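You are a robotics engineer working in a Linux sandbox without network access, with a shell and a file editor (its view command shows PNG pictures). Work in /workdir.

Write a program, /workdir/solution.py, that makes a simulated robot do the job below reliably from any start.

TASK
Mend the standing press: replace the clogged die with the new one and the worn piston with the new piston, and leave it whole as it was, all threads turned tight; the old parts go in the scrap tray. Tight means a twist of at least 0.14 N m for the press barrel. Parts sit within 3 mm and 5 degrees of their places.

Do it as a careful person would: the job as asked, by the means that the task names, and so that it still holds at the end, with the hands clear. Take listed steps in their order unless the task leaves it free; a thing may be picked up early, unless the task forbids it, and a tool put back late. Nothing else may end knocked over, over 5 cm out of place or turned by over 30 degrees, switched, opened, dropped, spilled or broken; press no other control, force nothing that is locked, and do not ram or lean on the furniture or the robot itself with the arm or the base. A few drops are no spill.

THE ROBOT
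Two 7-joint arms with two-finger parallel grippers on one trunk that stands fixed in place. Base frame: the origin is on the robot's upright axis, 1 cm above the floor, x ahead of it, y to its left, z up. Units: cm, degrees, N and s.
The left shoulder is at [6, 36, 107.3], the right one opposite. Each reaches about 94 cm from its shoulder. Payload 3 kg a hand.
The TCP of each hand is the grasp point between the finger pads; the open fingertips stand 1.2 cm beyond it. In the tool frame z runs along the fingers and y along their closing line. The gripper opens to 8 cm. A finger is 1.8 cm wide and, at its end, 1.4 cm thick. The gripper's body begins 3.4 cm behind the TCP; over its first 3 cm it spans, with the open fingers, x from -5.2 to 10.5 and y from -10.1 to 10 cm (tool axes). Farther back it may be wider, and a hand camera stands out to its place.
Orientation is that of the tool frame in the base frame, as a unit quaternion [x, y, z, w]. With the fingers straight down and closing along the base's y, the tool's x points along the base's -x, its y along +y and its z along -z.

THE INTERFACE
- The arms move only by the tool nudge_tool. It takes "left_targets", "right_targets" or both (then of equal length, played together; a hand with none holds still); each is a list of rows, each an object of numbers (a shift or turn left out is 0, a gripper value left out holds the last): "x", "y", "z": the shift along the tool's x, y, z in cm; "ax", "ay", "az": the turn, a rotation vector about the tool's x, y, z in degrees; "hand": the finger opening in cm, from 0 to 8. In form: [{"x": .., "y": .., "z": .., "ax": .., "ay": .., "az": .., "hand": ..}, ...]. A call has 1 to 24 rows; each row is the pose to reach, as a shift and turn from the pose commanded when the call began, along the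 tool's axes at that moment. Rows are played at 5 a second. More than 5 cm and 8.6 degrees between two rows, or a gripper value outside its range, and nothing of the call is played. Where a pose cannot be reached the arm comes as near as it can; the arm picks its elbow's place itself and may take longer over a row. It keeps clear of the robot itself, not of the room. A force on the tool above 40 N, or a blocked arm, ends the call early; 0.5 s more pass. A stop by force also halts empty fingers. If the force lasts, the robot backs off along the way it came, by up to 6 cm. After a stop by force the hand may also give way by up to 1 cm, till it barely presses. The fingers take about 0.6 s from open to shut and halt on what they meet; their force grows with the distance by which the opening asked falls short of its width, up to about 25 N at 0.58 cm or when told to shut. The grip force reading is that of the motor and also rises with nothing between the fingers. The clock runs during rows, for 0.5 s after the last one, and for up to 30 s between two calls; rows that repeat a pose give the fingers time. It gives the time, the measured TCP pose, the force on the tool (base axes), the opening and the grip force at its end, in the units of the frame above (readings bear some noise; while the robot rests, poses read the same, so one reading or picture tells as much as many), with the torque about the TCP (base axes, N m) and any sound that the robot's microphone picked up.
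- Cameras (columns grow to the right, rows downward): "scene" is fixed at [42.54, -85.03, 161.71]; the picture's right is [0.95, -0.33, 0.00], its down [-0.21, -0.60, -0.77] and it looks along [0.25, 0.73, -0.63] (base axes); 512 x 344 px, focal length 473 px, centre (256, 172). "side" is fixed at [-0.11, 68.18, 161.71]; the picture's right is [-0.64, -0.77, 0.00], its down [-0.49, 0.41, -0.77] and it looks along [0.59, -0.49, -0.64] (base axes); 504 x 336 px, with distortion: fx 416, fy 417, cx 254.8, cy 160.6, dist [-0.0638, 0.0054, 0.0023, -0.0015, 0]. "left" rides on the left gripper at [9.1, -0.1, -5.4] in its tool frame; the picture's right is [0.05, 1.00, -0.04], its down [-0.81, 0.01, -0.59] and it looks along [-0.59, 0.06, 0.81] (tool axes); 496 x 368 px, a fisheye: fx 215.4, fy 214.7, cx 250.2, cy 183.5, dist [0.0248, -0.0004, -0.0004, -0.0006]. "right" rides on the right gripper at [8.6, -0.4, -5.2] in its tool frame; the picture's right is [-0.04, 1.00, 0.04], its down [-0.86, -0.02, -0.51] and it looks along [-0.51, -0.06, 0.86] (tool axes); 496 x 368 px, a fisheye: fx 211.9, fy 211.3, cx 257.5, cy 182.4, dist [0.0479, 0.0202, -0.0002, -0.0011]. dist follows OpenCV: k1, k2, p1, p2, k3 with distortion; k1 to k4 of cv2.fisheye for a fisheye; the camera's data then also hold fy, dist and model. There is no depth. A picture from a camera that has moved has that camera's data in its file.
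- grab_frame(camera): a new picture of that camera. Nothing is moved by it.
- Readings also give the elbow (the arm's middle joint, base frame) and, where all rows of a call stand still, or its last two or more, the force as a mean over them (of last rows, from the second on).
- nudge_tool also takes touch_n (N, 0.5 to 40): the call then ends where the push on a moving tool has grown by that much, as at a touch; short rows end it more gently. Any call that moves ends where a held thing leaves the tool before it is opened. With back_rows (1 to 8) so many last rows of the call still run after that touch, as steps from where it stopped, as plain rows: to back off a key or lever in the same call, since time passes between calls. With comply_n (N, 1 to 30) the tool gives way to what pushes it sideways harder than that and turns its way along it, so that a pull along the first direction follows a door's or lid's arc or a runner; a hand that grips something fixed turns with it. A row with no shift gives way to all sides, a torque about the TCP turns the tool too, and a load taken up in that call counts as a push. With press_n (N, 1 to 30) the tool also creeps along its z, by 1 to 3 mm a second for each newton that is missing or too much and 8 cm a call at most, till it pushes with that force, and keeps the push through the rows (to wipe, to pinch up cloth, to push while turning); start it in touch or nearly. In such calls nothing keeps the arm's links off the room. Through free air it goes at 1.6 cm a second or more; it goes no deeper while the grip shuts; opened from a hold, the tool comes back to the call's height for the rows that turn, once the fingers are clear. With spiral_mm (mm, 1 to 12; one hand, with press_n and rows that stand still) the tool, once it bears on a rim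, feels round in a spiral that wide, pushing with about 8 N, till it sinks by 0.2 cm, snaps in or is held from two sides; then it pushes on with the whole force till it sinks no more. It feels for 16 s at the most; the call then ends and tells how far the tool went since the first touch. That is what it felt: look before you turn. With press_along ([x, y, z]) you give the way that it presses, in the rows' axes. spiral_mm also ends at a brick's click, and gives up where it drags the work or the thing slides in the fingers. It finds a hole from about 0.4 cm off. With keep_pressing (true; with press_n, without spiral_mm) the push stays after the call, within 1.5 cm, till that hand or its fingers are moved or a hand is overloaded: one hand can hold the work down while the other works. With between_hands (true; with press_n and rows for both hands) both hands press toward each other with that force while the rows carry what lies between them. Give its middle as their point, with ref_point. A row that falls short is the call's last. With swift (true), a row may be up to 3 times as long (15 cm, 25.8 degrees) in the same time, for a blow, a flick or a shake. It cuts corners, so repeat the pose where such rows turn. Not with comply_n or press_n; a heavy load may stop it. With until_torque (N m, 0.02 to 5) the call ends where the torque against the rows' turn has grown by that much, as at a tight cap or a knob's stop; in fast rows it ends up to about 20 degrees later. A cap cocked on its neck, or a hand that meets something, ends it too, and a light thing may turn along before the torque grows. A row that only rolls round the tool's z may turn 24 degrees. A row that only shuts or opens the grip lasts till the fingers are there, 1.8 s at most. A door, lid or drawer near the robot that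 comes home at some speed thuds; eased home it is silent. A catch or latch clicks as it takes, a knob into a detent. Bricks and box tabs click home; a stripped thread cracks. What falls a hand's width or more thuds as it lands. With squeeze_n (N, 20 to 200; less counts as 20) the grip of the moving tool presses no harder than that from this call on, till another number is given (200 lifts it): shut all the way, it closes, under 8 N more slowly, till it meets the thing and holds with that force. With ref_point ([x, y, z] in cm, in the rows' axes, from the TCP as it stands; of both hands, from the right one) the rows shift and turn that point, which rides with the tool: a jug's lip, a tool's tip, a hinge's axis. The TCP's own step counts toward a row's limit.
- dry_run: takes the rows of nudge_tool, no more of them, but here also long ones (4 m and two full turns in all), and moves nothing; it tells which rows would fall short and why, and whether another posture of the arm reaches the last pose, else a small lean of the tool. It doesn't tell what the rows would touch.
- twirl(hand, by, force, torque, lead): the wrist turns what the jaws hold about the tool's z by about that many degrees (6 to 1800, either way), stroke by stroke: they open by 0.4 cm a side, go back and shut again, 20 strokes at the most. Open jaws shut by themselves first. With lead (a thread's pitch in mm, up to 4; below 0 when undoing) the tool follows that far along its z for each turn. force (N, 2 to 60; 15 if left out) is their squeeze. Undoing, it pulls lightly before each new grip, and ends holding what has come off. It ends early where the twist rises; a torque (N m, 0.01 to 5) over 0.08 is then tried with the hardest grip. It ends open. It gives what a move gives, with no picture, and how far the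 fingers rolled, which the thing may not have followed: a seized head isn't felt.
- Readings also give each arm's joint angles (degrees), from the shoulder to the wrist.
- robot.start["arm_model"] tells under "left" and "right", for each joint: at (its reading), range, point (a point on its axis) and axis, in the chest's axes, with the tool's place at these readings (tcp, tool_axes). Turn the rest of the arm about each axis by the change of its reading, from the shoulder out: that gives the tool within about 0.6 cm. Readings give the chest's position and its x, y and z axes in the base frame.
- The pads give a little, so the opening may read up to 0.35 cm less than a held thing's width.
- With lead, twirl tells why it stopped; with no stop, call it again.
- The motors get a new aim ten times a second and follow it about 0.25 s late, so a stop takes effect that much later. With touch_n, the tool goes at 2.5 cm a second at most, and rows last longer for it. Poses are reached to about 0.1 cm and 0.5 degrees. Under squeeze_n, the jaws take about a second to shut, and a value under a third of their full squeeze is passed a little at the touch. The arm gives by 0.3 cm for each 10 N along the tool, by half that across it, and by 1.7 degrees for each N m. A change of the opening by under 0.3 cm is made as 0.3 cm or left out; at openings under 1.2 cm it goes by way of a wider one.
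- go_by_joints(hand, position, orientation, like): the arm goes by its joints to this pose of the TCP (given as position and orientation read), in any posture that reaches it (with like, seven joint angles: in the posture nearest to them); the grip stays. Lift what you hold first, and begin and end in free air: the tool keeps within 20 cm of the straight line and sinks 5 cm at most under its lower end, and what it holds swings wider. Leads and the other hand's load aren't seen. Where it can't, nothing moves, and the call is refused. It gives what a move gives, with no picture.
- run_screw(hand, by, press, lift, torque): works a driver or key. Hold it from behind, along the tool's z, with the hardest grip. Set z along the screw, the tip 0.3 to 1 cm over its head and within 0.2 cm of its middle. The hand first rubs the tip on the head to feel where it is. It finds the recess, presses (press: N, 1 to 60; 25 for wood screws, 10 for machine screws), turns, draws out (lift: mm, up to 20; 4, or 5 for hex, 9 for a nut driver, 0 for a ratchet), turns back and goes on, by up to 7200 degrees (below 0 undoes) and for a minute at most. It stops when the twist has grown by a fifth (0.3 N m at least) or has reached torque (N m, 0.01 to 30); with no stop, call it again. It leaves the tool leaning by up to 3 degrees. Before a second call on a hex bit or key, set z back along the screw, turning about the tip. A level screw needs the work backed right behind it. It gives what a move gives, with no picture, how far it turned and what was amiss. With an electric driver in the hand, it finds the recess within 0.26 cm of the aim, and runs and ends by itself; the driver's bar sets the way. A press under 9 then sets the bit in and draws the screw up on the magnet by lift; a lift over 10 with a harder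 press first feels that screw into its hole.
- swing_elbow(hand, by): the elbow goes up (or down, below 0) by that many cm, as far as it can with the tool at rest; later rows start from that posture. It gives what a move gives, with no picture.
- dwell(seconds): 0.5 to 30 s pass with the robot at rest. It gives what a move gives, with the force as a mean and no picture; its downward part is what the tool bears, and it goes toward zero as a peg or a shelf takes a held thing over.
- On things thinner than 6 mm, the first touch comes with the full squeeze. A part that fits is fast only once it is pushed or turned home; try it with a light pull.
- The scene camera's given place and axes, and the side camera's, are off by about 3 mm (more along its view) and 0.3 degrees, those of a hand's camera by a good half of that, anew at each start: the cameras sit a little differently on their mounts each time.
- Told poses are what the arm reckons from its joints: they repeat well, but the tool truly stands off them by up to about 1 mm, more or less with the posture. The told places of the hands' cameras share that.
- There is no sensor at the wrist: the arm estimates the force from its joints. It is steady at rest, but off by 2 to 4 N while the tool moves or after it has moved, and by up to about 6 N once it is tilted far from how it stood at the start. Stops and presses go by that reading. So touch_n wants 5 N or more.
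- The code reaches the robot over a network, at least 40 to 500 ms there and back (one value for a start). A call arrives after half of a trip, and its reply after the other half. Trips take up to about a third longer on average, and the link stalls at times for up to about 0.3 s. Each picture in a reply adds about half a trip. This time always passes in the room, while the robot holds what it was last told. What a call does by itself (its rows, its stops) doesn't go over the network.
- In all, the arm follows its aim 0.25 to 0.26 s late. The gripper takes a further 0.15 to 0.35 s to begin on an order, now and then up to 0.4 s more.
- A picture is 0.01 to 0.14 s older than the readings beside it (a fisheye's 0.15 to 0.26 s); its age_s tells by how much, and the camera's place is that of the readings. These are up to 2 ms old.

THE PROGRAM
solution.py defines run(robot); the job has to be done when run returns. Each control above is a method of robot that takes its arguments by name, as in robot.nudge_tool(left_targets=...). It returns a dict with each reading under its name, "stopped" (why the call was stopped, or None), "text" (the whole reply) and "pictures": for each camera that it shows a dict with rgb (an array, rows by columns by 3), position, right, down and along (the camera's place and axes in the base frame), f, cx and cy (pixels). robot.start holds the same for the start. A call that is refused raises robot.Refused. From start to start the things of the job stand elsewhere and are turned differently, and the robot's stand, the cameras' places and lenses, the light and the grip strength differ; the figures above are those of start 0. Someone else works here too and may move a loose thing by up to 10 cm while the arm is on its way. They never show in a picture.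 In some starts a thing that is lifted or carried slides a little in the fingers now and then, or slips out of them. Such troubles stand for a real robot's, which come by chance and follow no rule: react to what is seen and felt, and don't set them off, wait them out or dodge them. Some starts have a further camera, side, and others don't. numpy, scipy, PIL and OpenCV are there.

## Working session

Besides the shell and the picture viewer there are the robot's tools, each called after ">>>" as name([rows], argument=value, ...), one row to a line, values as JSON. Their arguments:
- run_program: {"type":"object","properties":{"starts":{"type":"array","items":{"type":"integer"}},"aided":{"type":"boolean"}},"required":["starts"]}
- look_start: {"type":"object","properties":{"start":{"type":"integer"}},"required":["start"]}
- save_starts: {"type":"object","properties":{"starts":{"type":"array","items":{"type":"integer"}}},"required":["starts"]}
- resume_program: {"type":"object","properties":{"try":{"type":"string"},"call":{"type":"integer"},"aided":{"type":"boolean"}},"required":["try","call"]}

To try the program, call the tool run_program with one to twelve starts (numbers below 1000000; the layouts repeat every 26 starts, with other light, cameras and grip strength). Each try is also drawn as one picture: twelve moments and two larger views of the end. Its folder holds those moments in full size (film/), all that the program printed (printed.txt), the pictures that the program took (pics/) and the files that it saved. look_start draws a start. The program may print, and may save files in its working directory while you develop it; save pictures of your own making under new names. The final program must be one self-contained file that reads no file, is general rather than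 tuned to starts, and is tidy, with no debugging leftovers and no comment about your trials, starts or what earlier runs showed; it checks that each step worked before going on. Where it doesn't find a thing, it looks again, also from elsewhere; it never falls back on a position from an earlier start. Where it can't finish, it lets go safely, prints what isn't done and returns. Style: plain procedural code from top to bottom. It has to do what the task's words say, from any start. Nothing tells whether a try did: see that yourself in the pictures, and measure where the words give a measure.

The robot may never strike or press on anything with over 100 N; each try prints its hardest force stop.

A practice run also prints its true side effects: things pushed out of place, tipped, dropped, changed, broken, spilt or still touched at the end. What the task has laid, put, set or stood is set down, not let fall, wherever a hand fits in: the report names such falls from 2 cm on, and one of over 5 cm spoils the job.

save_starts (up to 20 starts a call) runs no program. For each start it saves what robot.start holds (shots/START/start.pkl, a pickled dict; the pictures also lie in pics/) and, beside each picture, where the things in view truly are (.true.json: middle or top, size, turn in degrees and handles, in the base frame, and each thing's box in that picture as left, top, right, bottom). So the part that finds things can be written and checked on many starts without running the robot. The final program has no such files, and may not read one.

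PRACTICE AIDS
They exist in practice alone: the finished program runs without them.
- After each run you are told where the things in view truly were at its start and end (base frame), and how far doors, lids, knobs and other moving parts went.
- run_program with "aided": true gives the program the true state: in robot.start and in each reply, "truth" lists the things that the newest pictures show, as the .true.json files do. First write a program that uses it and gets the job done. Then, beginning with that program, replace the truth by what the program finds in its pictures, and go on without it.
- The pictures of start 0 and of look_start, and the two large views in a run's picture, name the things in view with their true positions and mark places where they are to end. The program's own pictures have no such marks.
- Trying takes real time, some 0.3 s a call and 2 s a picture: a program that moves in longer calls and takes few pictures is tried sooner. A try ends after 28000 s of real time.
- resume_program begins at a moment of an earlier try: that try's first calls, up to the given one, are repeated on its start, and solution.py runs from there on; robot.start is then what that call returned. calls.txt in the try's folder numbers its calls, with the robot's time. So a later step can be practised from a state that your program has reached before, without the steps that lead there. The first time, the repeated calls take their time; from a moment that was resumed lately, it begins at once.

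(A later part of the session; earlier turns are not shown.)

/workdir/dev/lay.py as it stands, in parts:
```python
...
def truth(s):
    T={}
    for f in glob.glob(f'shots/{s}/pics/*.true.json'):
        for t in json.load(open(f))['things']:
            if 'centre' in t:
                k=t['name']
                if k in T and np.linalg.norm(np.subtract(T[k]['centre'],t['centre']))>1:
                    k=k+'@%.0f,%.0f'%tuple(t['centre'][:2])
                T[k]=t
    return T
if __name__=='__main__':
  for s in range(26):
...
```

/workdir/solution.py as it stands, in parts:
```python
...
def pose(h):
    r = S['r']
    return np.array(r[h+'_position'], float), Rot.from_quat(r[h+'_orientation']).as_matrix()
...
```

```bash
cd /workdir && python - <<'E'
import re
s=open('dev/lay.py').read()
s=s.replace("    return T\n","    for f in glob.glob(f'shots/{s}/pics/*.true.json'):\n        for t in json.load(open(f))['things']:\n            if 'top' in t and t['name'] not in T: T[t['name']]=dict(t,centre=t['top'])\n    return T\n")
open('dev/lay.py','w').write(s)
E
python dev/lay.py
```

```text
 0 s0.97 P  66.0   9.6  -87 L66 R75 | T  71.0 -13.9 L82 R69 | D  80.2  30.3 1.2 t0 L74 | N  67.2  27.4 0.0 t0 L62 | B - True
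 1 s1.01 P  72.2   3.9 -110 L74 R77 | T  71.7 -19.9 L86 R68 | D  81.9  26.1 0.0 t0 L77 | N  82.2  32.2 0.0 t0 L76 | B  70.6  27.9 True
 2 s0.99 P  62.3  14.1  -68 L60 R75 | T  82.2  -4.7 L86 R82 | D  65.5  36.5 1.2 t0 L60 | N  76.2  41.7 -0.9 t87 L70 | B  68.5  35.2 True
 3 s0.93 P  61.8  12.0  -89 L61 R74 | T  73.9  -9.1 L82 R73 | D  76.3  37.9 1.1 t0 L70 | N  69.0  33.1 0.0 t0 L63 | B - True
 4 s0.98 P  67.3  14.2  -96 L65 R79 | T  77.8 -21.0 L92 R73 | D  86.9  29.4 0.0 t0 L81 | N  87.4  18.5 -0.6 t87 L83 | B - True
 5 s0.96 P  66.4  -9.2  -92 L75 R66 | T  76.9 -32.6 L99 R71 | D  74.5  12.0 1.1 t0 L73 | N  79.0  16.5 0.0 t0 L76 | B  72.4  14.4 True
 6 s0.95 P  60.8   7.2  -75 L62 R70 | T  78.5 -10.2 L86 R77 | D  66.6  32.0 1.1 t0 L61 | N  71.5  35.0 1.1 t0 L66 | B  67.9  35.2 True
 7 s0.96 P  64.0   0.5  -96 L68 R69 | T  68.5 -22.6 L86 R64 | D  72.9  17.8 0.0 t0 L69 | N  71.1  26.4 0.0 t0 L66 | B - True
 8 s0.93 P  68.7  16.5  -85 L66 R82 | T  79.9  -7.3 L86 R79 | D  71.1  35.2 1.1 t0 L65 | N  65.5  40.1 0.0 t0 L60 | B  71.4  39.0 True
 9 s1.08 P  66.5  -0.9 -107 L71 R70 | T  67.6 -26.0 L87 R62 | D  76.3  25.4 0.0 t0 L71 | N  86.1  24.4 1.3 t0 L81 | B - True
10 s1.04 P  69.0  19.7  -85 L65 R84 | T  80.3  -2.3 L84 R82 | D  69.1  41.0 1.2 t0 L63 | N  78.9  45.5 -1.0 t87 L74 | B  70.3  43.5 True
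11 s1.06 P  71.3   9.1  -83 L71 R79 | T  88.2  -7.0 L93 R87 | D  78.9  29.8 1.3 t0 L73 | N  70.5  36.8 1.3 t0 L65 | B  74.4  34.9 True
12 s1.05 P  63.5   0.9  -90 L67 R68 | T  73.1 -23.0 L89 R68 | D  66.1  18.5 0.0 t0 L63 | N  74.9  29.2 1.3 t0 L69 | B  72.2  26.7 True
13 s1.05 P  63.7  13.2  -83 L62 R76 | T  74.9 -21.0 L89 R71 | D  81.6  19.7 0.0 t0 L77 | N  77.3  24.1 1.3 t0 L72 | B - True
14 s0.97 P  62.9  12.1  -72 L62 R75 | T  80.5  -8.3 L87 R79 | D  71.2  35.1 1.2 t0 L65 | N  62.7  32.1 0.0 t0 L57 | B  67.5  37.9 True
15 s0.93 P  64.6   6.2  -83 L66 R72 | T  72.7 -19.8 L87 R69 | D  77.2  28.4 1.1 t0 L72 | N  78.2  18.3 0.0 t0 L74 | B  74.0  28.2 True
16 s0.98 P  63.6   5.2  -85 L65 R71 | T  77.5 -19.6 L91 R73 | D  70.6  19.8 1.1 t0 L67 | N  73.5  29.6 1.2 t0 L68 | B  73.3  26.2 True
17 s1.06 P  71.1  15.9  -74 L68 R83 | T  82.3  -5.4 L87 R82 | D  73.0  40.2 1.2 t0 L67 | N  81.9  30.1 -1.0 t87 L76 | B  74.8  40.9 True
18 s0.94 P  65.4   9.3  -76 L65 R75 | T  80.8 -10.3 L88 R79 | D  66.6  28.3 0.0 t0 L61 | N  77.4  35.7 1.2 t0 L71 | B  74.5  35.9 True
19 s1.06 P  68.0   7.1 -116 L68 R76 | T  72.0 -19.6 L86 R68 | D  78.1  22.9 1.3 t0 L73 | N  84.4  23.5 1.3 t0 L79 | B  83.1  27.0 True
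20 s1.05 P  73.1  12.0  -73 L71 R83 | T  74.6 -12.2 L84 R73 | D  72.0  39.6 -0.3 t31 L66 | N  77.9  33.9 -0.6 t87 L72 | B  67.6  35.4 True
21 s0.99 P  77.2  15.3  -73 L74 R88 | T  74.2 -10.1 L82 R73 | D  67.7  35.6 1.2 t0 L62 | N  76.1  38.6 0.0 t0 L70 | B  69.7  37.5 True
22 s1.01 P  68.5  -7.5  -91 L76 R69 | T  82.4 -26.6 L99 R77 | D  83.9  20.7 1.2 t0 L79 | N  72.8  14.1 -0.6 t87 L70 | B  81.5  16.7 True
23 s1.08 P  59.8  14.9  -79 L58 R74 | T  71.7  -8.1 L79 R71 | D  72.2  30.9 1.3 t0 L66 | N  68.4  27.4 1.3 t0 L63 | B  69.5  34.2 True
24 s1.05 P  63.8   5.1  -93 L66 R71 | T  76.0 -18.0 L88 R72 | D  72.1  26.3 1.2 t0 L67 | N  73.3  35.0 0.0 t0 L67 | B  71.7  26.9 True
25 s1.01 P  67.7  24.7  -77 L63 R87 | T  75.2   1.5 L77 R79 | D  72.0  43.1 1.3 t0 L66 | N  65.5  49.7 0.0 t0 L61 | B - True
```

```bash
mkdir -p /workdir/src && cd /workdir && cat > src/a_motion.py <<'E'
"""Mend the standing press: a new die and a new piston go in, the old ones go in the scrap tray.

Lengths are in cm and angles in degrees. Every thing is a few boxes and cylinders whose edges are
fitted to the hand cameras' pictures; every fit of one part in another is checked by touch.
"""
from types import SimpleNamespace

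import cv2
import numpy as np
from scipy import ndimage
from scipy.spatial.transform import Rotation

UP = np.array([0.0, 0.0, 1.0])
SHOULDER = {"left": np.array([6.0, 36.0, 107.3]), "right": np.array([6.0, -36.0, 107.3])}
SIDE = {"left": 1.0, "right": -1.0}
FINGERTIP = 1.22

cell = SimpleNamespace()


class Stuck(Exception):
    """A step of the job cannot be done."""


# ---------------------------------------------------------------- geometry

def unit(v):
    return v / (np.linalg.norm(v, axis=-1, keepdims=True) + 1e-12)


def length(v):
    return np.linalg.norm(v, axis=-1)


def wrap(angle, low=-180.0):
    return (angle - low) % 360.0 + low


def turn(vector):
    return Rotation.from_rotvec(np.array(vector, float), degrees=True).as_matrix()


def turn_vector(axes):
    return Rotation.from_matrix(axes).as_rotvec(degrees=True)


def swing(a, b):
    """The rotation vector that takes direction a to direction b the short way."""
    normal = np.cross(a, b)
    return unit(normal) * np.degrees(np.arctan2(length(normal), a @ b))


def heading(yaw):
    return np.array([np.cos(np.radians(yaw)), np.sin(np.radians(yaw)), 0.0])


def bearing(v):
    return np.degrees(np.arctan2(v[..., 1], v[..., 0]))


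def at_height(point, z):
    return np.array([point[0], point[1], z])


def facing(yaw, lean=(0.0, 0.0, 0.0)):
    """Tool axes with the fingers down and the camera looking along yaw, then tipped by lean."""
    return turn(lean) @ turn(UP * yaw) @ np.diag([-1.0, 1.0, -1.0])


def yaw_and_lean(hand, point, axes):
    """The inverse of facing, with the yaw counted within the wrist's range."""
    lean = swing(-UP, axes[:, 2])
    outward = bearing(point - SHOULDER[hand])
    yaw = bearing(-(turn(-lean) @ axes)[:, 0])
    return outward + SIDE[hand] * wrap(SIDE[hand] * (yaw - outward), -225.0), lean


# ---------------------------------------------------------------- arm motion

def tool(hand):
    """The measured place and axes of a hand's TCP."""
    axes = Rotation.from_quat(cell.reading[hand + "_orientation"]).as_matrix()
    return np.array(cell.reading[hand + "_position"], float), axes


def opening(hand):
    return cell.reading[hand + "_gripper_width"]


def play(hand, poses, width=None, **options):
    """Play base-frame poses as one call and keep track of the commanded pose. Gives the stop."""
    start, start_axes = cell.aim[hand]
    rows = []
    for point, axes in poses:
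        numbers = np.r_[(point - start) @ start_axes, turn_vector(start_axes.T @ axes)]
        rows.append(dict(zip(("x", "y", "z", "ax", "ay", "az"), numbers.round(4).tolist())))
        if width is not None:
            rows[-1]["hand"] = float(width)
    cell.reading = cell.robot.nudge_tool(**{hand + "_targets": rows}, **options)
    point, axes = tool(hand)
    miss, twist = poses[-1][0] - point, turn_vector(poses[-1][1] @ axes.T)
    if cell.reading["stopped"] or length(miss) > 0.25 or length(twist) > 1.2:
        cell.aim[hand] = point, axes
    else:
        cell.aim[hand] = point + 0.5 * miss, turn(0.5 * twist) @ axes
    return cell.reading["stopped"]


def line(hand, start, end, step, spin=7.0):
    """Poses from one pose to another, turning the way the wrist can."""
    yaw_a, lean_a = yaw_and_lean(hand, *start)
    yaw_b, lean_b = yaw_and_lean(hand, *end)
    angle = np.hypot(yaw_b - yaw_a, 1.3 * length(lean_b - lean_a))
    count = int(max(1, np.ceil(length(end[0] - start[0]) / step), np.ceil(angle / spin)))
    return [(start[0] + t * (end[0] - start[0]),
             facing(yaw_a + t * (yaw_b - yaw_a), lean_a + t * (lean_b - lean_a)))
            for t in np.arange(1, count + 1) / count]


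def move(hand, point, axes=None, step=3.0, **options):
    """Go straight to a pose. Gives None on arrival, else why the tool stopped."""
    axes = cell.aim[hand][1] if axes is None else axes
    while True:
        poses = line(hand, cell.aim[hand], (point, axes), step)
        stop = play(hand, poses[:24], **options)
        if not stop and length(tool(hand)[0] - poses[:24][-1][0]) > 1.0:
            stop = "the arm fell short"
        if stop or len(poses) <= 24:
            return stop


def settle(hand, point, axes, within=0.035):
    """Trim the pose until the readings agree with it."""
    for _ in range(5):
        here, here_axes = tool(hand)
        if length(here - point) < within and length(turn_vector(axes @ here_axes.T)) < 6 * within:
            return
        play(hand, [(point, axes)])


def grip(hand, width):
    """Drive the fingers to an opening and give the opening that they reach."""
    cell.reading = cell.robot.nudge_tool(**{hand + "_targets": [{"hand": float(width)}] * 2})
    return opening(hand)

E
cat > dev/wrap.py <<'E'

# ---- development logging (not part of the final program)
import pickle as _pk, time as _time, traceback as _tb, sys as _sys
class _Proxy:
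    def __init__(s, robot):
        s._r = robot; s.start = robot.start; s.Refused = robot.Refused; s.n = 0
        s.f = open('log.pkl', 'wb'); s.T = {}; s.t0 = _time.time(); s._rec('start', {}, robot.start)
    def _rec(s, name, kw, r):
        for t in r.get('truth') or []:
            if 'centre' in t: s.T[t['name']] = t
            elif 'top' in t: s.T[t['name'] + ' top'] = t
        stack = [f.name for f in _tb.extract_stack()]
        stack = stack[stack.index('run') + 1:-2] if 'run' in stack else []
        _pk.dump(dict(n=s.n, name=name, kw=kw, reply=dict(r), stack=stack, real=_time.time() - s.t0, cpu=_time.process_time()), s.f); s.f.flush(); s.n += 1
    def __getattr__(s, name):
        def call(**kw):
            r = getattr(s._r, name)(**kw); s._rec(name, kw, r); return r
        return call
_run = run
def run(robot):
    global PX
    PX = _Proxy(robot)
    try: _run(PX)
    finally: print('calls', PX.n, 'real', round(_time.time() - PX.t0), 'cpu', round(_time.process_time()), 'clock', cell.reading['clock'])
E
cat > dev/s1.py <<'E'
def shot(h):
    cell.reading = cell.robot.dwell(seconds=0.5)
    cell.robot.grab_frame(camera=h)
def near(h, p, lim=76):
    d = (p - SHOULDER[h]) * [1, 1, 0]
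    return p - unit(d) * max(0, length(d) - lim)
def run(robot):
    cell.robot = robot; cell.reading = robot.start; cell.aim = {h: tool(h) for h in SIDE}
    T = robot.T; st = T['press stand']; z0 = st['foot_top_z'][0]; P = at_height(st['centre'], z0)
    u = heading(st['yaw'] + 180); n = heading(st['yaw'] + 90)
    def go(h, p, rel):
        p = near(h, p); r = move(h, p, facing(bearing(p - SHOULDER[h]) + SIDE[h] * rel), step=4.0)
        print(h, p.round(1), rel, r, (tool(h)[0] - p).round(2)); shot(h)
    go('right', at_height(P - 22 * u + 6 * n, z0 + 25), 0)
    go('right', at_height(P - 22 * u + 6 * n, z0 + 25), -90)
    tr = np.array(T['scrap tray top']['top'])
    go('right', at_height(tr, z0 + 19), 0)
    move('right', np.array([48, -40, 106.]), facing(0), step=4.0)
    move('left', at_height(P, z0 + 28), facing(0), step=4.0)
    for rel in (90, 0, -90, -180): go('left', at_height(P, z0 + 22), rel)
    for rel in (-90, 0, 90): go('left', at_height(P + 22 * u + 8 * n, z0 + 22), rel)
    for name, rels in (('new die', (45, -45)), ('new piston', (-45, 45))):
        for rel in rels: go('left', at_height(T[name]['centre'], z0 + 16), rel)
E
cat src/a_motion.py dev/s1.py dev/wrap.py > solution.py; python -c "
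import pickle;d=pickle.load(open('shots/3/start.pkl','rb'));print({k:v for k,v in d['pictures']['left'].items() if k!='rgb'})"
```

```text
{'position': array([ 33.23,  33.99, 119.16]), 'right': array([-0.0131,  0.9993, -0.0342]), 'down': array([0.7889, 0.0314, 0.6137]), 'along': array([ 0.6144, -0.019 , -0.7887]), 'f': 215.0, 'cx': 247.8, 'cy': 175.0, 'fy': 214.4, 'dist': array([ 0.0349, -0.0119,  0.0033, -0.0007]), 'model': 'fisheye', 'age_s': 0.242}
```

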